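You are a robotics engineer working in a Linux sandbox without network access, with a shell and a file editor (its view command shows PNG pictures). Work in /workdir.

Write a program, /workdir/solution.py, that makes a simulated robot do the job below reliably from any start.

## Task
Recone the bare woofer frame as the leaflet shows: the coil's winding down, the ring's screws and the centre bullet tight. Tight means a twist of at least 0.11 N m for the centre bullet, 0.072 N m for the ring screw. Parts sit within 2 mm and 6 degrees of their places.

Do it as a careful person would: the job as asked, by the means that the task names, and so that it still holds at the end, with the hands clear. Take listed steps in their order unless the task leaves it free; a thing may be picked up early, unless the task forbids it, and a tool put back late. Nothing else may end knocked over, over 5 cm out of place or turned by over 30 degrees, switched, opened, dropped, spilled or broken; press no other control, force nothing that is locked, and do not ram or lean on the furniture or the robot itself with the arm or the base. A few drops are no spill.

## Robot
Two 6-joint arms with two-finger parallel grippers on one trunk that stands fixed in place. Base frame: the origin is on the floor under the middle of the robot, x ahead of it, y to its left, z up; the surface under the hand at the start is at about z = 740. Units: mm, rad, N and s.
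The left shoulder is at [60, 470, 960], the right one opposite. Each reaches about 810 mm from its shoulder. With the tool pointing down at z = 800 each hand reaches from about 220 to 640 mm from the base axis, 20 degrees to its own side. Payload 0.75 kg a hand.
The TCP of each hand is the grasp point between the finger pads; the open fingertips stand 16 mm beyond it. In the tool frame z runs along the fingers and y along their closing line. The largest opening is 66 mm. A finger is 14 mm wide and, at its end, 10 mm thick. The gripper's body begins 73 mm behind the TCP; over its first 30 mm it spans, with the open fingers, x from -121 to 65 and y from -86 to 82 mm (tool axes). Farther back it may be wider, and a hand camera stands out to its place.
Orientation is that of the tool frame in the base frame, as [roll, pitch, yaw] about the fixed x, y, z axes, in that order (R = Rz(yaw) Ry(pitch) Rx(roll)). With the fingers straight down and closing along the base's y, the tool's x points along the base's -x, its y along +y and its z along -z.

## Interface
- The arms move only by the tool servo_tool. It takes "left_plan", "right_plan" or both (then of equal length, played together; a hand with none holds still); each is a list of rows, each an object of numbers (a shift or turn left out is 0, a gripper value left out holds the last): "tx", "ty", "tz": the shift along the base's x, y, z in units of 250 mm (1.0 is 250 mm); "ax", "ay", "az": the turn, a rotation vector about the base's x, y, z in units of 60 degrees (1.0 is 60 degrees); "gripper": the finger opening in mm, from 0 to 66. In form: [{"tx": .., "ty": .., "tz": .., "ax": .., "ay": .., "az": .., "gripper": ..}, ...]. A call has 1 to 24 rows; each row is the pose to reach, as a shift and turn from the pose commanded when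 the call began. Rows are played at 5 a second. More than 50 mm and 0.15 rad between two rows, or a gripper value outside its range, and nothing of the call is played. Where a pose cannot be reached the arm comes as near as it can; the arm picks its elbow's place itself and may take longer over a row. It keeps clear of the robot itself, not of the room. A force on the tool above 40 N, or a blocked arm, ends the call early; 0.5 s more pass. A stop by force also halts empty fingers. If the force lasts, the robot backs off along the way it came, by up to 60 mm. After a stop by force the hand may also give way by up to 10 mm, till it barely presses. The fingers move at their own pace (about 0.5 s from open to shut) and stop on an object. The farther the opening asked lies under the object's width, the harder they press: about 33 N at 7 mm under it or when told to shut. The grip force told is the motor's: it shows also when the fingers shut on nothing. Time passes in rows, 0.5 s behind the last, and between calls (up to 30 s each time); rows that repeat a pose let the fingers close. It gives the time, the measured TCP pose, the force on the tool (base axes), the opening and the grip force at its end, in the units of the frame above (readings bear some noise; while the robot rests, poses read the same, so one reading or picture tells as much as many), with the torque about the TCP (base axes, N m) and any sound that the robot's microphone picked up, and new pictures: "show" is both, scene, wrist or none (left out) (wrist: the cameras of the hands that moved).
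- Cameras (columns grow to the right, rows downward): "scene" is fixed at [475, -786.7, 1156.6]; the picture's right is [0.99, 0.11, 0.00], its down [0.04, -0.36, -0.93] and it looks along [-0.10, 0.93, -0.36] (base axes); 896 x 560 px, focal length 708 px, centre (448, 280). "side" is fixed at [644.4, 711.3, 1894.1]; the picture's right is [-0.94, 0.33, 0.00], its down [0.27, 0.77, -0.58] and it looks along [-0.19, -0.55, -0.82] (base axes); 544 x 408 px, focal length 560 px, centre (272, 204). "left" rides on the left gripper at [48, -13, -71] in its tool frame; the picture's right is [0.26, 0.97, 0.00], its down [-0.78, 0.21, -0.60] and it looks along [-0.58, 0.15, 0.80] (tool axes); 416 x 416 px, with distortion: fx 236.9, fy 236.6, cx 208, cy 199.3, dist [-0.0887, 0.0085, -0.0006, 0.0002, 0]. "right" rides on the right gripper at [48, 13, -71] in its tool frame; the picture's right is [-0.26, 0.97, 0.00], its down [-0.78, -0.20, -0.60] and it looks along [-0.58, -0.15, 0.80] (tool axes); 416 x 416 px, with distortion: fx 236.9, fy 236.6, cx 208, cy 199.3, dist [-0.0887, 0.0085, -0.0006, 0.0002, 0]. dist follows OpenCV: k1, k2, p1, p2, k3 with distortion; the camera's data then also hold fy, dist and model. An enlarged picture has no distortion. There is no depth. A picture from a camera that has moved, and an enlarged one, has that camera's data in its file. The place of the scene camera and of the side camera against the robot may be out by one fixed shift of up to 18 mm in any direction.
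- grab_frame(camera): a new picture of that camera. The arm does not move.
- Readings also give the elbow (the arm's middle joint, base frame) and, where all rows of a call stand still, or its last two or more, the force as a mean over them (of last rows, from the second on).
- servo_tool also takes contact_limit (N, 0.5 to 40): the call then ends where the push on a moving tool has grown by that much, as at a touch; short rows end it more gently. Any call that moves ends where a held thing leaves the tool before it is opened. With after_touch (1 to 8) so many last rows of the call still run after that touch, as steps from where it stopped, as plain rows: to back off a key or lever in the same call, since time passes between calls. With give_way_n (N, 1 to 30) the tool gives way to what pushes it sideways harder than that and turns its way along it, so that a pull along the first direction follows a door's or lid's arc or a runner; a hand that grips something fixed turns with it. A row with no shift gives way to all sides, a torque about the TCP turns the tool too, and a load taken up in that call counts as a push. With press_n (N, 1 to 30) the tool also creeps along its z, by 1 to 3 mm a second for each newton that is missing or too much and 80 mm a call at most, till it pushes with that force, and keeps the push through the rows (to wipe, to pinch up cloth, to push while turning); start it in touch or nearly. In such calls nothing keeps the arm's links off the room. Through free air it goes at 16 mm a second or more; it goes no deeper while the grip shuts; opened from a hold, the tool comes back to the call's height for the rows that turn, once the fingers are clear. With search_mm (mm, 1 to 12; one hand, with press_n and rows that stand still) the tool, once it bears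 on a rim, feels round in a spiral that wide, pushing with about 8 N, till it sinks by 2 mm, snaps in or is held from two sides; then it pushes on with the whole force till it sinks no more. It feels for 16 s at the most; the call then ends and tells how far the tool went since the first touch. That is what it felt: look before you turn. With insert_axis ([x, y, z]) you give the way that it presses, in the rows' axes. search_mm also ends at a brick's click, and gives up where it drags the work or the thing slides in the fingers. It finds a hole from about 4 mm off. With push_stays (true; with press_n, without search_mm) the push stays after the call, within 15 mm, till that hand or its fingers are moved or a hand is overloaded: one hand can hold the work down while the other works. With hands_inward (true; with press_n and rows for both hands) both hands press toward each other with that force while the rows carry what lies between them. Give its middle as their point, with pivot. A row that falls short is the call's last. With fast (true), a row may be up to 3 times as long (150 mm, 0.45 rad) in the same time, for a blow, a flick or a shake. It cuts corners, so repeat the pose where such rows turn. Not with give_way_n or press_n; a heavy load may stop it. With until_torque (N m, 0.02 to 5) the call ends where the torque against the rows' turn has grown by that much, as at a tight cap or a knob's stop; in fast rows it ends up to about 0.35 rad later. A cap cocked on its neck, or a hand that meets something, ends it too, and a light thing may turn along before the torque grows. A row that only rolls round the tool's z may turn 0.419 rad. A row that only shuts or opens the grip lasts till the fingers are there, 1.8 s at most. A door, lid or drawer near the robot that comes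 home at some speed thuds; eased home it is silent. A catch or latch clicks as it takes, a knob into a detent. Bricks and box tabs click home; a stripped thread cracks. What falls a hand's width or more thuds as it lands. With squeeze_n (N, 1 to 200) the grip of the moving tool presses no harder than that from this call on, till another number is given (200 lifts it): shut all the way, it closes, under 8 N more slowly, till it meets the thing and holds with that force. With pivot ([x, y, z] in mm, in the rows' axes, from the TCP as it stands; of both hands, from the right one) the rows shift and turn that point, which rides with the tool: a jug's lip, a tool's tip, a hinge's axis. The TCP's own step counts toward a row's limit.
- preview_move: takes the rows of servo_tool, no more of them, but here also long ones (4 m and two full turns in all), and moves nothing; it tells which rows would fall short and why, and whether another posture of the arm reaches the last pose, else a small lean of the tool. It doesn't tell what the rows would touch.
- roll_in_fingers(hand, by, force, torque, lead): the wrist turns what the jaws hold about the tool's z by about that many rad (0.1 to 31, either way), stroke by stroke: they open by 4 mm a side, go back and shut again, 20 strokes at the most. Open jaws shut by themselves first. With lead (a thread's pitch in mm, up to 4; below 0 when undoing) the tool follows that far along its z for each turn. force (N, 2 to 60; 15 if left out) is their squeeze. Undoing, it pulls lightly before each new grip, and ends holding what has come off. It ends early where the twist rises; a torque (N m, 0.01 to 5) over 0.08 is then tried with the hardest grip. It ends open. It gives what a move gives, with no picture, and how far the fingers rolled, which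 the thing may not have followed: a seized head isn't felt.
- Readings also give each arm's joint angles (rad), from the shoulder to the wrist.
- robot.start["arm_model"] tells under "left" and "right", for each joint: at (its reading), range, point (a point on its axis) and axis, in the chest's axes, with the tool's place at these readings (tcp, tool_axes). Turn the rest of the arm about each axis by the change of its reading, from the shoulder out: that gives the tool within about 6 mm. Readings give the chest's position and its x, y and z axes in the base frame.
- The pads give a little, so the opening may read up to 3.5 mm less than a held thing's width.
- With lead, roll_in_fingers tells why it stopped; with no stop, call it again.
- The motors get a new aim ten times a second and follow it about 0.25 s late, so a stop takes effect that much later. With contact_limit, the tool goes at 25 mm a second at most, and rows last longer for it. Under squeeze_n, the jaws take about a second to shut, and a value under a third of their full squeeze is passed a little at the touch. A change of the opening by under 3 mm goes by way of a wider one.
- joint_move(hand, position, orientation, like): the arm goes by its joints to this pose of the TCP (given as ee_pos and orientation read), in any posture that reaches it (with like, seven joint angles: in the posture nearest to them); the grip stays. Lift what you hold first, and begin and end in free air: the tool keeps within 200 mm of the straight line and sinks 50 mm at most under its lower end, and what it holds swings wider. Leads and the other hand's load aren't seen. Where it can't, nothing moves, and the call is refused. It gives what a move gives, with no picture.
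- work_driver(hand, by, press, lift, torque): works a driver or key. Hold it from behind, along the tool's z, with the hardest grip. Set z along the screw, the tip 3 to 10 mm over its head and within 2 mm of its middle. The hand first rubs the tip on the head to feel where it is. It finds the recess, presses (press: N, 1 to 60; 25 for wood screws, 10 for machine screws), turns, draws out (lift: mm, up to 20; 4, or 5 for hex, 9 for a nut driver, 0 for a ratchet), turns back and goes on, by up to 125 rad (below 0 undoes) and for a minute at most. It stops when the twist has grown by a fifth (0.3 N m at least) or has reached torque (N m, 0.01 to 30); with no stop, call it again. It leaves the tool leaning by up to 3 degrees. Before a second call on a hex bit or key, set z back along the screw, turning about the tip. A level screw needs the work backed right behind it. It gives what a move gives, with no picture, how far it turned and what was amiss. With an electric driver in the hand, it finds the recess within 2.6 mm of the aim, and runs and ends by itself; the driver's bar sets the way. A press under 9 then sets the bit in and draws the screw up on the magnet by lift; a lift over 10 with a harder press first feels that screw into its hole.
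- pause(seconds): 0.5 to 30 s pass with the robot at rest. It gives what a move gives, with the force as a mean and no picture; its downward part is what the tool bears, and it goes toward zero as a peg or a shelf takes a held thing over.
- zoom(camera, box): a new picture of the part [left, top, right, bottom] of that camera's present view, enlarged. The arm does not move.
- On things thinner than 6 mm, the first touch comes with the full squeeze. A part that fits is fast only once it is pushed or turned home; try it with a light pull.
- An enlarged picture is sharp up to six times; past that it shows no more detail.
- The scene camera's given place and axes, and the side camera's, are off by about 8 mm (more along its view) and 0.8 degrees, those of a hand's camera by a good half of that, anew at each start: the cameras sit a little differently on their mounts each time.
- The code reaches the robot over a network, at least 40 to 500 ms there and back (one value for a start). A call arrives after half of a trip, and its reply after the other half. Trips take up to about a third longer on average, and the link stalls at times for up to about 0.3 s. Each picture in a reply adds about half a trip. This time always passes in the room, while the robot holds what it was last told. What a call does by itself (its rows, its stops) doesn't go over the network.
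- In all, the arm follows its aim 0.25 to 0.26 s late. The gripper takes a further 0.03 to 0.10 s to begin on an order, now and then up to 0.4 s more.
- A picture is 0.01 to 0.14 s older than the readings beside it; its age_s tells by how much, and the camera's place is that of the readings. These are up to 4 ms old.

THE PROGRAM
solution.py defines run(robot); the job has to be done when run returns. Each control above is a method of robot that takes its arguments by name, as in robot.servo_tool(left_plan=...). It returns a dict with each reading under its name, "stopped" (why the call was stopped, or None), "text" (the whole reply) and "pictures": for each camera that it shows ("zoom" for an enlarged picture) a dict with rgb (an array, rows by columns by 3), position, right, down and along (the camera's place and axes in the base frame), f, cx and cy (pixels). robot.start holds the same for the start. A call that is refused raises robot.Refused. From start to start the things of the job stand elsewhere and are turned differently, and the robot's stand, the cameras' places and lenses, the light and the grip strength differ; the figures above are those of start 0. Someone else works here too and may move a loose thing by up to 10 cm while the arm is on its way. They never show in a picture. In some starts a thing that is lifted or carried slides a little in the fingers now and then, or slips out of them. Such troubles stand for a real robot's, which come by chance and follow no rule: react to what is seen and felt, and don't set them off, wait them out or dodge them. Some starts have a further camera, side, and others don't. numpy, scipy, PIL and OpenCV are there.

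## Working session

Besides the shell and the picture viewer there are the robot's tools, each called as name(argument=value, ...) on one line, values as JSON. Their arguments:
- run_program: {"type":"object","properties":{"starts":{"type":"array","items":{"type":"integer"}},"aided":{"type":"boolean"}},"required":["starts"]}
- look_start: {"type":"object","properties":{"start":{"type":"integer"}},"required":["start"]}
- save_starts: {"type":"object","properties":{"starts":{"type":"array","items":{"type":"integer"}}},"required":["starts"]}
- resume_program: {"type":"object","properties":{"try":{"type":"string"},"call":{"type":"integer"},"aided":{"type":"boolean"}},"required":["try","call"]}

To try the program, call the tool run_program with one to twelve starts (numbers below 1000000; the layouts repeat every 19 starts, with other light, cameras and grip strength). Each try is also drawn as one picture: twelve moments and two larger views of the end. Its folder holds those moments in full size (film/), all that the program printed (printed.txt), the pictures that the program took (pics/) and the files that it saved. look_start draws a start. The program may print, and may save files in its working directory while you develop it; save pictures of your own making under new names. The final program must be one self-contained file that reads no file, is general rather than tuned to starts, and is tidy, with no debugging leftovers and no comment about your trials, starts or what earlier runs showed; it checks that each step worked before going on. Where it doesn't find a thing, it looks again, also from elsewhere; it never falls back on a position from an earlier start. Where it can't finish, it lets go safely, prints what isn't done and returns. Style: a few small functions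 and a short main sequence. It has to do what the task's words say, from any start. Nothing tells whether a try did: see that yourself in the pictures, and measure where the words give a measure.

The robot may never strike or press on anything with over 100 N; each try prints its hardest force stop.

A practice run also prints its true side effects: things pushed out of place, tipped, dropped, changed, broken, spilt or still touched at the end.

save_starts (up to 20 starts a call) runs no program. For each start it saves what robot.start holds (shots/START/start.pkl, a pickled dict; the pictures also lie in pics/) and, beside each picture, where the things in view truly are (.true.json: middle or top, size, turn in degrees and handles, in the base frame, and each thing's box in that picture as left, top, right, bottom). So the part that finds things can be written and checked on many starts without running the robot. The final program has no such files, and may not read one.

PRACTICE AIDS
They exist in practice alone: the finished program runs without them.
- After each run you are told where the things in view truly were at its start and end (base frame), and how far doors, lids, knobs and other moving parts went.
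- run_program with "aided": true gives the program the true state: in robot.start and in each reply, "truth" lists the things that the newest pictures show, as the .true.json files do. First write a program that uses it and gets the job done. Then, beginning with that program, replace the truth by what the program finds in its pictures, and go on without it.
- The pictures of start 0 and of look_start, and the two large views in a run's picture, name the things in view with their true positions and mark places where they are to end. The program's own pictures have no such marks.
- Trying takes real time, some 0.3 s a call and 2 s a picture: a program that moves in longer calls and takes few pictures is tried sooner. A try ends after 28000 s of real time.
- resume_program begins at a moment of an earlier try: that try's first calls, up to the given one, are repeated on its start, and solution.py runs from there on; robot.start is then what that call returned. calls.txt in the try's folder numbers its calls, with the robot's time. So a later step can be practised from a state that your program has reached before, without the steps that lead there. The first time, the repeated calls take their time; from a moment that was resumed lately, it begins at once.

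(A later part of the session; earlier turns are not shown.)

```bash
cd /workdir; cat src/a_geometry.py src/b_arm.py src/c_parts.py
```

```text
"""Recone the woofer: coil, spider, cone, clamp ring, four screws, centre bullet.

The arms' readings are off by millimetres and degrees, so each arm is first calibrated on the woofer
frame with its hand camera. Parts are located, on the bench and in the fingers, by fitting their outlines.
Lengths are in mm; poses are 4 x 4 matrices in the base frame.
"""
from dataclasses import dataclass

import cv2
import numpy as np
from scipy.optimize import least_squares
from scipy.spatial.transform import Rotation

BENCH = 740.0
RIM = 805.0
TALLEST = 970.0
UP = np.array([0.0, 0.0, 1.0])
inv, norm = np.linalg.inv, np.linalg.norm


class Trouble(Exception):
    """A step could not be done."""


# ---------------------------------------------------------------- geometry

def turn(vector):
    return cv2.Rodrigues(np.array(vector, float))[0]


def turn_vector(rotation):
    return Rotation.from_matrix(rotation).as_rotvec()


def about_y(angle):
    return turn([0, angle, 0])


def about_z(angle):
    return turn([0, 0, angle])


def pose(position=(0, 0, 0), rotation=None):
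    matrix = np.eye(4)
    matrix[:3, 3] = position
    if rotation is not None:
        matrix[:3, :3] = rotation
    return matrix


def nudged(matrix, step):
    """The pose shifted by step[:3] and turned about its own origin by step[3:], both in the outer axes."""
    return pose(matrix[:3, 3] + step[:3], turn(step[3:]) @ matrix[:3, :3])


def shifted(matrix, shift):
    return pose(matrix[:3, 3] + shift, matrix[:3, :3])


def gap(start, end):
    """The step that nudges one pose onto another."""
    return np.r_[end[:3, 3] - start[:3, 3], turn_vector(end[:3, :3] @ start[:3, :3].T)]


def placed(matrix, points):
    return np.asarray(points, float) @ matrix[:3, :3].T + matrix[:3, 3]


def heading(vector):
    return np.arctan2(vector[1], vector[0])


def level(angle):
    return np.stack([np.cos(angle), np.sin(angle), np.zeros_like(angle)], -1)


def wrapped(angle, period=2 * np.pi):
    return (angle + period / 2) % period - period / 2


def hand_down(yaw, tilt=0.0):
    """Fingers down, leaning by tilt about their closing line so that they point toward yaw."""
    return about_z(yaw) @ about_y(np.pi - tilt)


# ---------------------------------------------------------------- arms

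UPPER_ARM, UPPER_ARM_BEND, FOREARM, HAND = 305.85, 0.196, 300.0, 199.8
REACH = 597.0
JOINT_GIVE = np.array([4.0, 7.5, 5.0, 25.0, 13.0, 0.0]) / 1000  # rad of lag for each N m
LEAD_UP = np.array([1.5, 8.0, 5.0, 2.0, 4.0, 2.0]) / 1000  # lag at which friction lets a joint go
LEAD_DOWN = np.array([1.5, 22.0, 5.0, 2.0, 4.0, 2.0]) / 1000
TIP = np.array([3.3, 0, 16])  # the middle of the fingers' ends
ROW_UNITS = np.repeat([250, np.pi / 3], 3)
DEGREE = np.pi / 180
ERROR_SPREAD = np.r_[np.array([1, 1, 1, 3, 3, 3]) * DEGREE, [4.0] * 3, [0.5 * DEGREE] * 2, [4.0] * 3, [0.5 * DEGREE] * 3]


def forward(q):
    """The tool's pose, seen from the shoulder, at these six joint angles."""
    waist, pitch = about_z(q[0]), q[1] + q[2]
    wrist = waist @ (UPPER_ARM * about_y(q[1] + UPPER_ARM_BEND)[:, 2] + FOREARM * about_y(pitch)[:, 2])
    rotation = waist @ about_y(pitch) @ about_z(q[3]) @ about_y(q[4]) @ about_z(q[5])
    return pose(wrist + HAND * rotation[:, 2], rotation)


def backward(tool):
    """The joint angles, elbow up, for a tool pose seen from the shoulder."""
    wrist = tool[:3, 3] - HAND * tool[:3, 2]
    span = min(norm(wrist), UPPER_ARM + FOREARM - 1e-3)
    bend = np.arccos((span ** 2 - UPPER_ARM ** 2 - FOREARM ** 2) / (2 * UPPER_ARM * FOREARM))
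    upper = np.arctan2(norm(wrist[:2]), wrist[2]) - np.arctan2(FOREARM * np.sin(bend), UPPER_ARM + FOREARM * np.cos(bend))
    rest = (about_z(heading(wrist)) @ about_y(upper + bend)).T @ tool[:3, :3]
    return np.array([heading(wrist), upper - UPPER_ARM_BEND, bend + UPPER_ARM_BEND, heading(rest[:, 2]),
                     np.arccos(np.clip(rest[2, 2], -1, 1)), np.arctan2(rest[2, 1], -rest[2, 0])])


def jacobian(q):
    return np.array([gap(forward(q), forward(q + step)) for step in np.eye(6) * 1e-5]).T / 1e-5


def lead(travel):
    """How far the command must run ahead of joints that are to travel this way."""
    return np.where(travel > 0, LEAD_UP, LEAD_DOWN) * np.clip(travel / 0.004, -1, 1)


def camera_pose(picture):
    axes = np.array([picture["right"], picture["down"], picture["along"]]).T
    return pose(picture["position"], Rotation.from_matrix(axes).as_matrix())


class Arm:
    """One arm. Its poses are true ones: the readings, corrected by the calibrated errors."""

    def __init__(self, robot, name):
        self.robot, self.name = robot, name
        self.side = 1 if name == "left" else -1
        self.shoulder = np.array(robot.start["arm_model"][name]["point"][1]) + robot.start["chest position"]
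        self.error = np.zeros(len(ERROR_SPREAD))
        self.balance = np.zeros(3)
        self.load, self.sightings = None, []
        self.lens = robot.start["pictures"][name]
        self.note(robot.start)
        self.aim = -UP
        self.mount = inv(shifted(forward(self.q), self.shoulder)) @ camera_pose(self.lens)

    def note(self, reply):
        rotation = Rotation.from_euler("xyz", reply[self.name + "_orientation"]).as_matrix()
        self.q = backward(pose(reply[self.name + "_ee_pos"] - self.shoulder, rotation))
        self.opening = reply[self.name + "_gripper_width"]
        self.reply = reply
        force, arm = np.array(reply[self.name + "_wrist_force"]), jacobian(self.q)
        moment = reply[self.name + "_moment"] - np.cross(HAND * rotation[:, 2], force) / 1000
        self.lag = -JOINT_GIVE * (arm.T @ np.r_[force / 1000, moment])
        return reply

    def base(self, error):
        return pose(self.shoulder + error[6:9], turn([error[9], error[10], 0]))

    def tool(self, q=None, error=None):
        q, error = self.q if q is None else q, self.error if error is None else error
        return self.base(error) @ forward(q + error[:6])

    def eye(self, error=None):
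        """The hand camera's pose in the tool frame."""
        return nudged(self.mount, (self.error if error is None else error)[11:])

    def joints(self, tool):
        return backward(inv(self.base(self.error)) @ tool) - self.error[:6]

    def reaches(self, tool, margin=0.0):
        q = self.joints(tool)
        span = norm(tool[:3, 3] - HAND * tool[:3, 2] - self.base(self.error)[:3, 3])
        return 200 < span < REACH - margin and abs(q[3]) < 1.5 and 0.3 < q[4] < 2.1 and abs(q[5]) < 2.85

    def play(self, steps, gripper=None, **options):
        """Plays rows given as steps, in mm and rad, from the present command."""
        rows = [dict(zip(("tx", "ty", "tz", "ax", "ay", "az"), map(float, step / ROW_UNITS))) for step in steps]
        if gripper is not None:
            rows = [dict(row, gripper=float(gripper)) for row in rows]
        reply = self.note(self.robot.servo_tool(**{self.name + "_plan": rows}, **options))
        self.aim = forward(self.q)[:3, 2] if reply["stopped"] else turn(steps[-1][3:]) @ self.aim
        return reply

    def take_aim(self):
        """Commands the present pose outright, so that the commanded direction of the fingers is known."""
        self.aim = forward(self.q)[:3, 2]
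        self.note(self.robot.joint_move(hand=self.name, position=list(self.reply[self.name + "_ee_pos"]),
                                        orientation=list(self.reply[self.name + "_orientation"]),
                                        like=list(self.reply[self.name + "_joint angles"])))

    def follow(self, path, **options):
        """Plays a path of joint angles, leading each joint so that friction does not bend it."""
        for first in range(0, len(path), 22):
            part, command = [self.q] + path[first:first + 22], forward(self.q + self.lag)
            steps = [gap(command, forward(b + lead((b - a) * len(path)))) for a, b in zip(part, part[1:])]
            if self.play([steps[0] / 2] + steps + steps[-1:], **options)["stopped"]:
                return False
        return True

    def line(self, goal, pace=25.0, start=None):
        start = self.tool() if start is None else start
        step = gap(start, goal)
        count = int(max(norm(step[:3]) / pace, norm(step[3:]) / 0.09)) + 1
        return [self.joints(nudged(start, step * (i + 1) / count)) for i in range(count)]

    def arc(self, goal, start=None):
        start, end = self.q if start is None else self.joints(start), self.joints(goal)
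        poses = [forward(q) for q in np.linspace(start, end, 9)]
        steps = np.array([gap(a, b) for a, b in zip(poses, poses[1:])])
        count = int(8 * max(norm(steps[:, :3], axis=1).max() / 28, norm(steps[:, 3:], axis=1).max() / 0.11)) + 1
        return list(np.linspace(start, end, count + 1)[1:])

    def move(self, goal, pace=25.0, **options):
        return self.follow(self.line(goal, pace), **options)

    def correct(self, goal, sink, gain=0.5, **options):
        """One step toward a pose, going down by sink. The elbow stays and the shoulder never turns back, for their friction."""
        miss = gap(self.tool(), goal) * [gain, gain, 0, 0.3, 0.3, 0.3] - np.r_[sink * UP, 0, 0, 0]
        for joints in ([0, 1, 3, 4, 5], [0, 3, 4, 5]):
            weights, travel = np.array([1, 1, 0.5, 15, 15, 15]), np.zeros(6)
            effect = jacobian(self.q + self.error[:6])[:, joints]
            travel[joints] = np.linalg.lstsq(effect * weights[:, None], miss * weights, rcond=None)[0]
            if sink > 0 and travel[1] > 0:
                break
        step = jacobian(self.q) @ travel
        return self.play([step / 2, step], **options)

    def glide(self, goal, tolerance=0.5, tries=14):
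        """Homes in on a pose from above."""
        for _ in range(tries):
            miss = gap(self.tool(), goal)
            if norm(miss[:2]) < tolerance and miss[2] > -0.6:
                break
            self.correct(goal, -0.5 * miss[2] * (miss[2] < -0.6))
        return gap(self.tool(), goal)

    def relax(self):
        """Stops pushing: the command goes to where the arm is."""
        self.follow([self.q])

    def grip(self, opening, **options):
        return self.play([np.zeros(6)] * 2, gripper=opening, **options)


# ---------------------------------------------------------------- the parts

# Edge colours are mixes of red, green, blue and saturation that rise where an outline is crossed outward.
BRIGHTER = np.array([1, 1, 1, 0]) / 3
GREENER = np.array([-1, 1, 0, 0.0])
BLUER = np.array([-0.5, -0.5, 1, 0])
RICHER = np.array([0, 0, 0, 3.0])
NEAR, FAR, ALL = 1, -1, 0

# Tones are greenness, blueness and brightness against the bench's: their middles and their spreads.
BENCH_LOGS = np.array([-0.07, 0.09, -0.02])
BARE = (0, 0, 0), (0.07, 0.07, 0.7)
BLACK = (-0.16, 0.07, -0.85), (0.12, 0.12, 0.5)
RED = (-1.07, -0.5, -0.3), (0.35, 0.3, 1)
YELLOW = (-0.38, -0.97, -0.5), (0.2, 0.3, 1)
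AMBER = (-0.47, -0.68, -0.5), (0.15, 0.22, 0.8)
WOOD = (-0.39, -0.45, -0.05), (0.12, 0.15, 0.5)
STEEL = (-0.14, 0.05, 0), (0.08, 0.07, 0.7)
PAPER = (-0.17, 0, 0.25), (0.08, 0.1, 0.4)


@dataclass(eq=False)
class Shape:
    """A turned part, with its origin under its middle. Heights in the woofer count from the frame's foot."""
    name: str
    radius: float
    height: float
    mark: tuple  # its tone, and the height and the two radii at which that shows from above
    circles: list  # edges: radius, z, side that shows, colour, and a middle if off the axis
    walls: list = ()  # silhouettes: (radius, z) at both ends, colour
    holes: tuple = ()  # how many there are on the hole circle, their height and the colour that stands out there
    softness: float = 0.15  # how blurred its edges are
    stands: float = 0  # how high over the bench it waits
    leans: float = 0  # and how far from level
    grip_height: float = 0  # where the fingers end on it
    width: float = 0  # how wide it is there
    entry: float = 0  # the height of its bottom where it first meets the woofer
    seat: float = 0  # where it comes to rest
    home: float = 0  # and, if it has a thread, where it is tight
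    torque: float = 0  # the twist to give it there

    def hull(self):
        rim = self.radius * level(np.linspace(0, 2 * np.pi, 16, endpoint=False))
        return np.vstack([rim, rim + self.height * UP])

    def outline(self, eye):
        """Points on the edges seen from eye, the outward normals of the planes of sight there, and their colours."""
        points, normals, colours = [], [], []
        for radius, z, side, colour, *middle in self.circles:
            outward = level(np.linspace(0, 2 * np.pi, int(16 + 2 * radius), endpoint=False))
            spots = radius * outward + z * UP + sum(middle)
            across = np.cross(np.cross(UP, outward), eye - spots) * np.sign(eye[2] - z)
            seen = side * np.sum(outward * (eye - spots), axis=1) * (eye[2] - z) >= 0
            points += [spots[seen]]
            normals += [across[seen]]
            colours += [colour] * seen.sum()
        for (r0, z0), (r1, z1), colour in self.walls:
            slope = (r0 - r1) / (z1 - z0)
            cosine = (r0 - slope * (eye[2] - z0)) / norm(eye[:2])
            for angle in heading(eye) + np.arccos(cosine) * np.array([-1, 1]) if abs(cosine) < 1 else ():
                points += [np.linspace(r0 * level(angle) + z0 * UP, r1 * level(angle) + z1 * UP, 8)]
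                normals += [np.tile(level(angle) + slope * UP, (8, 1))]
                colours += [colour] * 8
        return np.vstack(points), np.vstack(normals), np.array(colours)


HOLE_CIRCLE = 68.0
HOLES = HOLE_CIRCLE * level(np.pi / 4 * np.arange(8))
INSERTS = HOLES[::2]
FRAME = Shape("frame", 75, 72, (BLACK, 65, 63, 74),
              [(74.7, 65, FAR, BRIGHTER), (74.7, 54, NEAR, BRIGHTER)]
              + [(4.66, 65, ALL, -BRIGHTER, spot) for spot in INSERTS] + [(3.26, 65, ALL, BRIGHTER, spot) for spot in INSERTS],
              holes=(4, 65, -BLUER))
COIL = Shape("coil", 14.5, 40, (AMBER, 32, 0, 14),
             [(14.3, 40, FAR, BLUER), (12.4, 40, ALL, BRIGHTER), (14.3, 1, NEAR, GREENER)], [((14.3, 2), (14.3, 38), GREENER)],
             grip_height=27, width=28.6, entry=26, seat=12)
SPIDER = Shape("spider", 29, 8, (YELLOW, 4, 16, 28),
               [(28.6, 2, FAR, BLUER), (28.7, 0.3, NEAR, BLUER), (18.5, 8, ALL, -BRIGHTER), (15, 8, ALL, BRIGHTER)],
               stands=10, grip_height=3.3, width=37, entry=52, seat=34)
CONE = Shape("cone", 61.5, 28, (BLACK, 20, 28, 60),
             [(61.2, 22, FAR, BRIGHTER), (61.2, 19.5, NEAR, BRIGHTER), (21, 28, ALL, -BRIGHTER), (18.5, 28, ALL, BRIGHTER)],
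             stands=4, leans=0.2, grip_height=17, width=42, entry=52, seat=42)
RING = Shape("ring", 75, 8, (RED, 6, 60, 74),
             [(74.8, 7.6, FAR, GREENER), (74.8, 0, NEAR, GREENER), (58.6, 7.6, NEAR, -GREENER), (58.6, 0, FAR, -GREENER)]
             + [(3.3, 7.6, NEAR, BRIGHTER, spot) for spot in HOLES],
             holes=(8, 7.6, -BRIGHTER), grip_height=2.5, width=16.2, entry=72, seat=65)
RINGED_FRAME = Shape("frame", 75, 78, (RED, 72, 60, 74), [(radius, z + 65, *rest) for radius, z, *rest in RING.circles],
                     holes=(8, 72.6, GREENER))
SCREW = Shape("screw", 4.4, 18, (STEEL, 15, 0, 4.5),
              [(4.1, 17.3, FAR, RICHER), (2.2, 0.3, NEAR, RICHER)], [((2.3, 0.5), (2.3, 8), RICHER)],
              softness=0.35, grip_height=13, width=8.6, entry=73, seat=64, home=59, torque=0.1)
BULLET = Shape("bullet", 11.5, 74, (STEEL, 64, 0, 10), [(7, 70.5, FAR, RICHER)],
               [((11.5, 58), (9.5, 66), RICHER), ((9.5, 66), (7, 70.5), RICHER), ((11.5, 12), (11.5, 56), BRIGHTER)],
               softness=0.6, grip_height=48, width=23, entry=52, seat=33, home=26, torque=0.15)


class Part:
    """A thing of the job, where it was last seen."""

    def __init__(self, shape, at):
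        self.shape, self.at = shape, at

    def middle(self):
        return placed(self.at, self.shape.height / 2 * UP)

    def hull(self):
        return placed(self.at, self.shape.hull())

    def post(self):
        """The upright cylinder (x, y, radius, top) that holds it."""
        return (*self.middle()[:2], norm((self.hull() - self.middle())[:, :2], axis=1).max(), self.hull()[:, 2].max())

    def like_poses(self):
        """Its pose, turned about its axis in the ways that make no difference."""
        count = self.shape.holes[0] if self.shape.holes else 24 if self.at[2, 2] > 0.9 else 2
        return [self.at @ pose(rotation=about_z(2 * np.pi * i / count)) for i in range(count)]
```

```bash
cd /workdir; cat src/d_vision.py src/e_finding.py
```

```text
# ---------------------------------------------------------------- seeing

FINGER = np.array([[-2.3, 0, 16.3], [8.8, 0, 16.3], [8.8, 2, 16.3], [-25, 5, -60], [-25, 60, -60], [20, 7.5, -42], [20, 30, -42]])


def finger_points(opening, side):
    return (FINGER + [0, opening / 2, 0]) * [1, side, 1]


def lens_pixel(arm, point):
    """Where a point shows in the hand camera's own, distorted picture, and how far ahead of it the point lies."""
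    seen = placed(inv(arm.tool() @ arm.eye()), point)
    flat = seen[:2] / seen[2]
    square, (k1, k2) = flat @ flat, arm.lens["dist"][:2]
    return flat * (1 + k1 * square + k2 * square ** 2) * arm.lens["f"] + [arm.lens["cx"], arm.lens["cy"]], seen[2]


class View:
    """An enlarged picture from a hand camera, in log colours, with the fingers blanked out."""

    def __init__(self, arm, box):
        picture = arm.robot.zoom(camera=arm.name, box=[float(edge) for edge in box])["pictures"]["zoom"]
        self.arm, self.f, self.middle = arm, picture["f"], np.array([picture["cx"], picture["cy"]]) - 0.5
        self.q = backward(shifted(camera_pose(picture) @ inv(arm.mount), -arm.shoulder))
        self.rgb = picture["rgb"]
        logs = np.log(cv2.GaussianBlur(picture["rgb"].astype(np.float32), (0, 0), 0.7) + 10) + arm.balance
        self.colours = np.dstack([logs, logs.std(axis=2)]).astype(np.float32)
        green = logs[(abs(logs @ GREENER[:3] - 0.2) < 0.14) & (logs @ BLUER[:3] > -0.2)]
        self.bench = np.median(green, axis=0) if len(green) else np.full(3, np.nan)
        for side in (-1, 1):
            self.blank(placed(arm.tool(self.q), finger_points(arm.opening, side)))

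    def blank(self, points):
        cv2.fillConvexPoly(self.colours, cv2.convexHull(self.pixels(points).round().astype(np.int32)), (np.nan,) * 4)

    def camera(self, error=None):
        return self.arm.tool(self.q, error) @ self.arm.eye(error)

    def pixels(self, points, error=None):
        seen = placed(inv(self.camera(error)), points)
        return seen[..., :2] / np.maximum(seen[..., 2:], 1) * self.f + self.middle

    def sample(self, pixels):
        x, y = pixels.astype(np.float32).transpose(2, 0, 1)
        return cv2.remap(self.colours, x, y, cv2.INTER_LINEAR, borderValue=(np.nan,) * 4)


def look(arm, point, radius):
    """A view of a ball of this radius round a point, from where the hand is."""
    size = len(arm.lens["rgb"])
    pixel, depth = lens_pixel(arm, point)
    half = np.clip(radius * arm.lens["f"] / depth, size / 12, size / 2)
    pixel = np.clip(pixel, half, size - half)
    return View(arm, np.r_[pixel - half, pixel + half])


def eyed(arm, part, margin=6):
    return look(arm, part.middle(), np.hypot(part.shape.radius, part.shape.height / 2) + margin)


class Edges:
    """The edges found in a view within reach (mm) of a shape's expected outline."""

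    def __init__(self, view, shape, at, reach):
        camera = inv(at) @ view.camera()
        points, normals, colours = shape.outline(camera[:3, 3])
        normals = (normals @ camera[:3, :3])[:, :2]
        normals /= norm(normals, axis=1, keepdims=True)
        self.view, self.pixel = view, np.median(placed(inv(camera), points)[:, 2]) / view.f
        self.blur = max(1.0, shape.softness / self.pixel)
        count = int(max(reach / self.pixel / self.blur, 1.5) * 2) + 2
        steps = np.arange(-count, count + 1) * self.blur / 2
        expected = view.pixels(placed(at, points))
        shades = np.exp(view.sample(expected[:, None] + steps[:, None] * normals[:, None]))
        shades /= np.nansum(shades, axis=1, keepdims=True) / np.maximum(np.isfinite(shades).sum(axis=1, keepdims=True), 1)
        profiles = np.einsum("nsc,nc->ns", shades, colours)
        rises = profiles[:, 3:] + profiles[:, 2:-1] - profiles[:, 1:-2] - profiles[:, :-3]
        visible = np.isfinite(profiles[:, count - 3:count + 4]).all(axis=1)
        rises = np.nan_to_num(rises)
        best = 1 + rises[:, 1:-1].argmax(axis=1)
        before, peak, after = (rises[np.arange(len(best)), best + i] for i in (-1, 0, 1))
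        offsets = steps[best] + self.blur * (0.75 + (before - after) / np.minimum(before - 2 * peak + after, -1e-6) / 4)
        good = visible & (peak > 0.12) & (peak >= before) & (peak >= after)
        self.points, self.normals, self.visible = points[good], normals[good], visible.sum()
        self.found = (expected + offsets[:, None] * normals)[good]

    def misses(self, at, error=None):
        return np.sum((self.view.pixels(placed(at, self.points), error) - self.found) * self.normals, axis=1) / self.blur


def tamed(misses, scale):
    """Residuals in which strays count for little."""
    return np.sign(misses) * np.sqrt(np.log1p((misses / scale) ** 2))


def refit(part, views, spread, reaches=(4, 2, 1, 0.5), least=0.4):
    """Moves a part, free by spread in its own axes, to suit the views; returns the share of its outline found, or 0."""
    spread, free = np.diag(spread) if np.ndim(spread) == 1 else spread, np.zeros(len(spread))

    def at(free):
        return part.at @ nudged(np.eye(4), free @ spread)

    def misses(free):
        return np.concatenate([free] + [tamed(e.misses(at(free)), max(0.5, reach / e.pixel / e.blur / 4)) for e in edges])

    for reach in reaches:
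        edges = [Edges(view, part.shape, at(free), reach) for view in views]
        free = least_squares(misses, free, max_nfev=12).x
    share = sum(np.sum(abs(e.misses(at(free))) < 1) for e in edges) / max(sum(e.visible for e in edges), 30)
    if share < least:
        return 0.0
    part.at = at(free)
    return share


# ---------------------------------------------------------------- finding

CELL = 1.5
PLAN = np.stack(np.meshgrid(np.arange(200, 700, CELL), np.arange(-560, 500, CELL), [0.0], indexing="ij"), -1)[:, :, 0]


def known_mean(layers):
    count = np.isfinite(layers).sum(axis=0)
    return np.where(count, np.nansum(layers, axis=0) / np.maximum(count, 1), np.nan)


def tone_plan(views, tone, height):
    """How well a plan of the bench, drawn at this height over it, shows a tone in the mean of the views."""
    plans = []
    for view in views:
        tones = (view.colours[..., :3] - view.bench) @ np.array([GREENER, BLUER, BRIGHTER])[:, :3].T
        likeness = np.exp(-np.sum(((tones - tone[0]) / tone[1]) ** 2, axis=2)).astype(np.float32)
        axes = np.array([[0, CELL, 0], [CELL, 0, 0], PLAN[0, 0] + (BENCH + height) * UP - view.camera()[:3, 3]]).T
        lens = np.array([[view.f, 0, view.middle[0]], [0, view.f, view.middle[1]], [0, 0, 1]])
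        plans.append(cv2.warpPerspective(likeness, lens @ view.camera()[:3, :3].T @ axes, PLAN.shape[1::-1],
                                         flags=cv2.INTER_LINEAR | cv2.WARP_INVERSE_MAP, borderValue=np.nan))
    return known_mean(plans)


def ring_mean(plan, inner, outer):
    """The mean of a plan on a ring round each point, where enough of it is seen."""
    line = np.arange(-int(outer / CELL), int(outer / CELL) + 1) * CELL
    radii = np.hypot(line[:, None], line[None])
    kernel = ((radii >= inner) & (radii <= outer)).astype(np.float32)
    seen, total = (cv2.filter2D(layer.astype(np.float32), -1, kernel, borderType=cv2.BORDER_CONSTANT)
                   for layer in (np.isfinite(plan), np.nan_to_num(plan)))
    return np.where(seen > 0.35 * kernel.sum(), total / np.maximum(seen, 1), np.nan)


def spots(views, shape, height):
    """Places on the bare bench where the shape's mark shows at this height, the likeliest first."""
    tone, _, inner, outer = shape.mark
    plan = tone_plan(views, tone, height)
    score = ring_mean(plan, inner, outer) - 1.5 * np.nan_to_num(ring_mean(plan, outer + 4, outer + 10))
    score = np.nan_to_num(score) * (ring_mean(tone_plan(views, BARE, height), outer + 4, outer + 25) > 0.25)
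    while score.max() > 0.14:
        spot = PLAN.reshape(-1, 3)[score.argmax()]
        yield spot
        score[norm(PLAN - spot, axis=2) < outer + 10] = 0


def hole_angle(part, views):
    """How far the part's holes are turned from where its pose has them."""
    count, z, colour = part.shape.holes
    angles = np.radians(np.arange(360))
    points = placed(part.at, (HOLE_CIRCLE + np.arange(-4, 5))[:, None, None] * level(angles) + z * UP)
    shades = np.vstack([view.sample(view.pixels(points)) @ colour for view in views])
    folded = np.nan_to_num(known_mean((shades - np.nanmedian(shades)).reshape(-1, 360 // count)))
    return wrapped(angles[np.argmax(sum(np.roll(folded, shift) for shift in range(-3, 4)))], 2 * np.pi / count)


def settle(part, views, loose=0.0):
    """Fits a part that is only roughly placed; loose frees its height and tilt. Returns the share of its outline found."""
    leans = part.shape.leans + loose
    spread = [4, 4, 30 * leans, leans, leans, 0]
    refit(part, views, spread, (10, 6, 4, 2), least=0.1)
    if part.shape.holes and any(np.isfinite(view.sample(view.pixels(part.hull())[None])).any() for view in views):
        part.at, spread[5] = part.at @ pose(rotation=about_z(hole_angle(part, views))), 0.03
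    return refit(part, views, spread, (3, 2, 1, 0.5))


def find(shape, views, count=1, yaw=0.0, loose=0.0):
    """Up to count parts of this shape. Those of steel are too faint to fit from afar."""
    parts = []
    for spot, _ in zip(spots(views, shape, shape.stands + shape.mark[1]), range(count + 3)):
        part = Part(shape, pose(spot + (BENCH + shape.stands) * UP, about_z(yaw)))
        if len(parts) < count and (shape.mark[0] is STEEL or settle(part, views, loose)):
            parts.append(part)
    return parts


def find_drivers(views):
    """The screwdrivers and the wooden block they stand in, as upright cylinders."""
    wood = np.nan_to_num(tone_plan(views, WOOD, 58))
    score = cv2.blur(wood, (131, 53)) - cv2.blur(wood, (161, 83))
    row, column = np.unravel_index(score.argmax(), score.shape)
    if score.max() < 0.1:
        return []
    across = np.pad(wood[row:row + 50, max(column - 60, 0):column + 60].mean(axis=1), (0, 3))
    x, y, _ = PLAN[row, column] + [CELL * np.argmax(across[:-3] - across[3:]) - 32, 0, 0]
    return [(x, y + 44, 32, 967), (x, y - 43, 20, 938)] + [(x, y + along, 38, 798) for along in np.linspace(-70, 70, 5)]


def find_leaflet(views):
    """The foot of the leaning leaflet, as x over y."""
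    paper = cv2.blur(np.nan_to_num(tone_plan(views, PAPER, 0)), (25, 5)) * (PLAN[..., 0] > 570) > 0.45
    foot = np.where(paper.any(axis=0), PLAN[paper.argmax(axis=0), 0, 0], 900.0)
    return PLAN[0, :, 1], cv2.erode(foot[None], np.ones((1, 33), np.uint8))[0]
```

```bash
cd /workdir; cat /tmp/src_old/e_calibrate.py /tmp/src_old/f_planning.py /tmp/src_old/g_survey.py /tmp/src_old/h_handling.py
```

```text
# ---------------------------------------------------------------- calibration

def sight_frame(view, near, half):
    """The frame's pose in one view, found by its brass inserts within half of near, and the share of its outline seen."""
    points = level_grid([near[0, 3], near[1, 3], RIM], half + 78, 1.0)
    colours = from_above(view, view.colours, points)
    brass, light = np.maximum(colours @ -BLUER, 0), colours @ BRIGHTER
    spots = np.clip(np.nan_to_num(ring_mean(brass, 0, 5, 1.0) - 2 * ring_mean(brass, 6, 8, 1.0)), 0, 0.1)
    spots, rim = cv2.blur(spots, (5, 5)), np.nan_to_num(ring_mean(light, 79, 86, 1.0) - ring_mean(light, 63, 73, 1.0))
    finds = []
    for yaw in heading(near[:3, 0]) + np.radians(np.arange(-45, 45, 2)):
        score = sum(np.roll(spots, -spot[:2].round().astype(int), axis=(0, 1)) for spot in INSERTS @ about_z(yaw).T)
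        finds.append((*peak(score + 0.2 * rim, points), yaw))
    middle, _, yaw = max(finds, key=lambda find: find[1])
    return fit(FRAME, pose(middle - 65 * UP, about_z(yaw)), [view], [3, 3, 6, 0.02, 0.02, 0.03], reaches=(4, 3, 2, 1, 0.5))


def aimed(arm, target, rotation, distance):
    """The tool pose of this rotation whose camera sees target at this distance, just past the fingertips."""
    eye = arm.eye()
    sight = eye[:3, 3] + distance * (eye[:3, 2] + 0.1 * eye[:3, 1])
    return pose(target - rotation @ sight, rotation)


def viewpoints(arm, room, target, count, distances):
    """Clear poses that look at target and differ as much as they can in the arm's joint angles."""
    chance, options = np.random.default_rng(0), []
    for _ in range(4000):
        yaw, lean = heading(target - arm.shoulder) + chance.uniform(-2.6, 2.6), chance.uniform(-0.65, 0.65, 2)
        tool = aimed(arm, target, turn([*lean, 0]) @ hand_down(yaw), chance.uniform(*distances))
        steep = (tool @ arm.eye())[2, 2] < -0.62
        if steep and tool[0, 3] > 200 and arm.reaches(tool, 10) and room.crowding(hand_points(arm, tool, 66), margin=25) == 0:
            options.append(tool)
        if len(options) > 120:
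            break
    angles, chosen = np.array([arm.joints(tool) for tool in options]).reshape(-1, 6) * [2, 2, 2, 1, 1.5, 1], [0]
    while len(chosen) < min(count, len(options)):
        chosen.append(np.argmax(norm(angles[:, None] - angles[chosen], axis=2).min(axis=1)))
    return [options[i] for i in sorted(chosen, key=lambda i: angles[i, 5])] if options else []


def adjust(arms, frame, scales=(20, 2, 0.7)):
    """Sets the arms' errors so that all their sightings show one level frame, and puts the frame there."""
    def unpack(free):
        return free[:-3].reshape(len(arms), -1) * ERROR_SPREAD, nudged(frame.at, np.r_[free[-3:-1] * 30, 0, 0, 0, free[-1] * 0.2])

    def misses(free, scale):
        errors, at = unpack(free)
        return np.concatenate([free] + [tamed(edges.misses(at if edges.shape is FRAME else arm.tool(edges.view.q, error), error), scale)
                                        for arm, error in zip(arms, errors) for edges in arm.sightings])

    free = np.r_[np.ravel([arm.error / ERROR_SPREAD for arm in arms]), 0, 0, 0]
    for scale in scales:
        free = least_squares(misses, free, args=(scale,), max_nfev=4).x
    errors, frame.at = unpack(free)
    for arm, error in zip(arms, errors):
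        arm.error = error


def sight(arm, arms, frame):
    """Adds a sighting of the frame from where the hand is."""
    view = look(arm, frame.at[:3, 3] + 60 * UP, 95 if len(arm.sightings) > 1 else 140)
    at, share = sight_frame(view, frame.at, 25 if len(arm.sightings) > 1 else 70)
    if share > 0.6:
        arm.sightings.append(Edges(view, FRAME, at, 0.5))
        if norm(gap(at, frame.at)[:2]) > 4:
            adjust(arms, frame, (20, 2))
    return view, at, share


# ---------------------------------------------------------------- keeping clear

def box_points(low, high, spacing=20):
    """Points on the faces of a box."""
    axes = [np.linspace(a, b, int((b - a) / spacing) + 2) for a, b in zip(low, high)]
    points = np.stack(np.meshgrid(*axes), -1).reshape(-1, 3)
    return points[((points == low) | (points == high)).any(axis=1)]


HAND_BODY = np.vstack([box_points(*box) for box in (
    ((-47, -86, -108), (37, 86, -73)), ((35, -28, -95), (65, 28, -66)),
    ((-132, -30, -165), (-40, 30, -95)), ((-35, -30, -225), (30, 30, -108)))])
FINGER_BODY = np.vstack([np.linspace([x0, y0, 16], [x1, y1, -52], 9) for x0, x1 in ((-2, -30), (9, 40)) for y0, y1 in ((0, 0), (5, 28))])


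def hand_points(arm, tool, opening):
    """Points on the fingers, the hand, what it holds and the forearm's underside."""
    q, finger = arm.joints(tool), FINGER_BODY + [0, opening / 2, 0]
    elbow = arm.shoulder + about_z(q[0]) @ (UPPER_ARM * about_y(q[1] + UPPER_ARM_BEND)[:, 2])
    forearm = np.linspace(placed(tool, [0, 0, -HAND]), elbow, 12)[:, None] + 25 * np.vstack([level(q[0] + np.array([-1.57, 1.57])), -UP])
    load = [placed(arm.load.at, arm.load.shape.hull())] if arm.load else []
    return np.vstack([placed(tool, np.vstack([finger, finger * [1, -1, 1], HAND_BODY, *load])), forearm.reshape(-1, 3)])


class Part:
    """A thing of the job, where it was last seen."""

    def __init__(self, shape, at):
        self.shape, self.at = shape, at

    def middle(self):
        return placed(self.at, self.shape.height / 2 * UP)

    def post(self):
        """The upright cylinder (x, y, radius, top) that holds it."""
        hull = placed(self.at, self.shape.hull())
        return (*self.middle()[:2], norm((hull - self.middle())[:, :2], axis=1).max(), hull[:, 2].max())


class Room:
    """What stands on the bench: loose parts, fixtures as upright cylinders, and the leaflet's foot as x over y."""

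    def __init__(self):
        self.parts, self.fixtures, self.leaflet = [], [(0, 0, 2000, TALLEST)], ([0], [900])

    def crowding(self, points, skip=(), margin=20.0):
        """0 where the points keep the margin from everything, 1 or more where they touch something."""
        x, y, z = points.T
        posts = np.array(self.fixtures + [part.post() for part in self.parts if part not in skip]).T[:, :, None]
        gaps = np.vstack([np.maximum(np.hypot(x - posts[0], y - posts[1]) - posts[2], z - posts[3]),
                          np.maximum(x - 225, z - 850),
                          np.maximum(0.87 * (np.interp(y, *self.leaflet) + 0.55 * (z - BENCH) - x), z - 1010)])
        return np.sum(np.maximum(1 - gaps.min(axis=1) / margin, 0) ** 3)


def lifted(arm, tool, height):
    """The pose raised to this height, and drawn toward the shoulder as far as the reach needs."""
    tool = shifted(tool, max(0, height - tool[2, 3]) * UP)
    wrist = placed(tool, [0, 0, -HAND]) - arm.shoulder
    return shifted(tool, -level(heading(wrist)) * max(0, norm(wrist[:2]) - np.sqrt((REACH - 8) ** 2 - wrist[2] ** 2)))


def travel(arm, room, goal):
    """Goes up, across and down to a pose, no higher than is needed to keep clear."""
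    routes, start = [], arm.tool()
    for height in (830, 870, 910, 960, 1010, 1060, 1110):
        first, second = lifted(arm, start, height), lifted(arm, goal, height)
        legs = [arm.line(first), arm.arc(second, first), arm.line(goal, start=second)]
        crowding = max(room.crowding(hand_points(arm, arm.tool(q), arm.opening), margin=35) for leg in legs for q in leg)
        routes.append((crowding + height / 5000, legs))
    for leg in min(routes, key=lambda route: route[0])[1]:
        if abs(leg[-1] - arm.q).max() > 0.02 and not arm.follow(leg):
            raise Trouble(f"the {arm.name} arm was stopped on its way: {arm.reply['stopped']}")


def standoff(tool):
    """Where the hand waits and looks before it goes in."""
    return shifted(tool @ pose([0, 0, -50]), 15 * UP)


def strain(arm, room, tool, opening, skip):
    """How ill a working pose suits: 1 or more where it is out of reach or touches something."""
    if not (arm.reaches(tool) and arm.reaches(standoff(tool), -4)):
        return np.inf
    q, stretch = arm.joints(tool), norm(placed(tool, [0, 0, -HAND]) - arm.shoulder)
    passing = [tool, standoff(tool)] + [lifted(arm, standoff(tool), height) for height in (900, 960, 1020)]
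    crowding = max(room.crowding(hand_points(arm, at, opening), skip) for at in passing)
    return crowding + 0.02 * abs(q[3]) + 0.015 * abs(q[5]) + 0.2 * max(0, (stretch - 560) / 37) ** 2


def easiest(arm, room, shape, at, grip, skip):
    """Of the part's like poses at this place, the one that suits a grip best, with its strain."""
    spins = [at @ pose(rotation=about_z(2 * np.pi * i / shape.spins)) for i in range(shape.spins)]
    return min(((strain(arm, room, spun @ grip, shape.width + 14, skip), spun) for spun in spins), key=lambda option: option[0])


def grips(shape):
    """Tool poses in the part's frame that hold it, each with its tilt."""
    for tilt in np.radians([0, 8, 16, 24, 32, 40, 50, -15, -30]):
        for side in (-1, 1) if shape is RING else (0,):
            rotation = hand_down(0, tilt)
            spot = np.array([0, side * 66.7, shape.grip_height + 2.5 * abs(np.sin(tilt))])
            yield tilt, pose(spot - rotation @ TIP, rotation)


def plan(arms, room, part, goal, frame):
    """The arm, the grip and the part's like pose that best serve both to pick it up and to set it at goal."""
    options = []
    for arm in arms:
        for tilt, grip in grips(part.shape):
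            picking, spun = easiest(arm, room, part.shape, part.at, grip, [part])
            if picking < 1.2:
                setting, _ = easiest(arm, room, part.shape, goal, grip, [part, frame])
                options.append((picking + setting + 0.4 * abs(tilt), arm, grip, spun))
    cost, *best = min(options, key=lambda option: option[0], default=(np.inf,))
    if cost > 2.5:
        raise Trouble(f"no arm can take the {part.shape.name} to its place")
    return best


# ---------------------------------------------------------------- survey

def bench_grid(z):
    return level_grid([460, -30, z], [230, 510], 1.5)


def bench_logs(view):
    """The bench's colour in a view from above."""
    logs = from_above(view, view.colours, level_grid([420, -30, BENCH], [150, 420], 6))[..., :3]
    logs = logs[np.isfinite(logs).all(axis=2)]
    greenness = logs @ GREENER[:3]
    return np.median(logs[abs(greenness - np.percentile(greenness, 70)) < 0.04], axis=0)


def tone_map(views, tone, z):
    """How well the bench's plan at this height shows a tone, in the mean of the views."""
    maps = []
    for view in views:
        tones = (view.colours[..., :3] - view.bench) @ np.array([GREENER, BLUER, BRIGHTER])[:, :3].T
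        maps.append(from_above(view, np.exp(-np.sum(((tones - tone[0]) / tone[1]) ** 2, axis=2)), bench_grid(z)))
    count = np.isfinite(maps).sum(axis=0)
    return np.where(count, np.nansum(maps, axis=0) / np.maximum(count, 1), np.nan)


def spots(views, shape):
    """Places where the shape's mark shows, the likeliest first, with their scores."""
    tone, z, inner, outer = shape.mark
    shows, grid = tone_map(views, tone, BENCH + z), bench_grid(BENCH + z)
    score = ring_mean(shows, inner, outer, 1.5) - 1.5 * ring_mean(shows, outer + 4, outer + 10, 1.5)
    while True:
        spot, value = peak(score, grid)
        yield spot, value
        score[norm(grid - spot, axis=2) < outer + 10] = np.nan


# ---------------------------------------------------------------- handling

def eyed(arm, part, margin=6):
    return look(arm, part.middle(), np.hypot(part.shape.radius, part.shape.height / 2) + margin)


def rest(arm, room, frame):
    """Takes an arm out of the way, to where its camera watches the frame."""
    target = frame.at[:3, 3] + 60 * UP
    sight = np.array([60, target[1] - arm.side * max(430, 400 + arm.side * target[1]), -330])
    slope = np.arctan2(norm(sight[:2]), -sight[2])
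    arm.grip(66)
    travel(arm, room, aimed(arm, target, hand_down(heading(sight), slope - 0.68), norm(sight)))


def refit(part, views, spread, reaches=(4, 2, 1, 0.5)):
    """Moves a part to where the views show it, if they do."""
    at, share = fit(part.shape, part.at, views, spread, reaches)
    if share > 0.4:
        part.at = at
    return share > 0.4


def weigh_grip(arm):
    """Measures how the held part sits in the fingers."""
    held = Part(arm.load.shape, arm.tool() @ arm.load.at)
    ring = held.shape is RING
    spread = np.diag([2, 0.6, 1, 0.03 if ring else 0.01, 0.06, 0.03 * ring]) @ np.kron(np.eye(2), arm.load.at[:3, :3])
    seen = refit(held, [eyed(arm, held)], spread)
    arm.load.at = inv(arm.tool()) @ held.at
    return seen


def pick(arm, room, part, grip):
    shape = part.shape
    spread = np.array([3, 3, 0.5, 0.03 * (shape is CONE), 0.03 * (shape is CONE), 0.03 * (shape is RING)])
    arm.grip(shape.width + 14)
    travel(arm, room, standoff(part.at @ grip))
    views = [eyed(arm, part)]
    if not refit(part, views, spread):
        raise Trouble(f"the {shape.name} is not where it was")
    arm.move(part.at @ shifted(grip, 16 * UP), pace=15)
    refit(part, views + [eyed(arm, part)], spread / 2)
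    arm.glide(part.at @ grip, 1.2)
    arm.grip(0, squeeze_n=20)
    arm.grip(0)
    if abs(arm.opening - shape.width + 1) > 3:
        raise Trouble(f"the fingers missed the {shape.name}")
    room.parts.remove(part)
    arm.load = Part(shape, inv(arm.tool()) @ part.at)
    arm.move(shifted(arm.tool(), 30 * part.at[:3, 2]), pace=10)
    weigh_grip(arm)


def lower(arm, goal, depth):
    """Lowers the hand along the line over goal till something bears it, or it is depth below; returns its height over goal."""
    heights = [gap(goal, arm.tool())[2]]
    while heights[-1] > -depth and len(heights) < 25:
        arm.correct(goal, 2.5, gain=0.3)
        heights.append(gap(goal, arm.tool())[2])
        if len(heights) > 2 and heights[-3] - heights[-1] < 1.5 and arm.reply[arm.name + "_wrist_force"][2] > 8:
            break
    return heights[-1]


def let_go(arm):
    arm.relax()
    arm.grip(arm.load.shape.width + 12)
    arm.load = None
    arm.move(shifted(arm.tool(), 45 * UP), pace=12)
```

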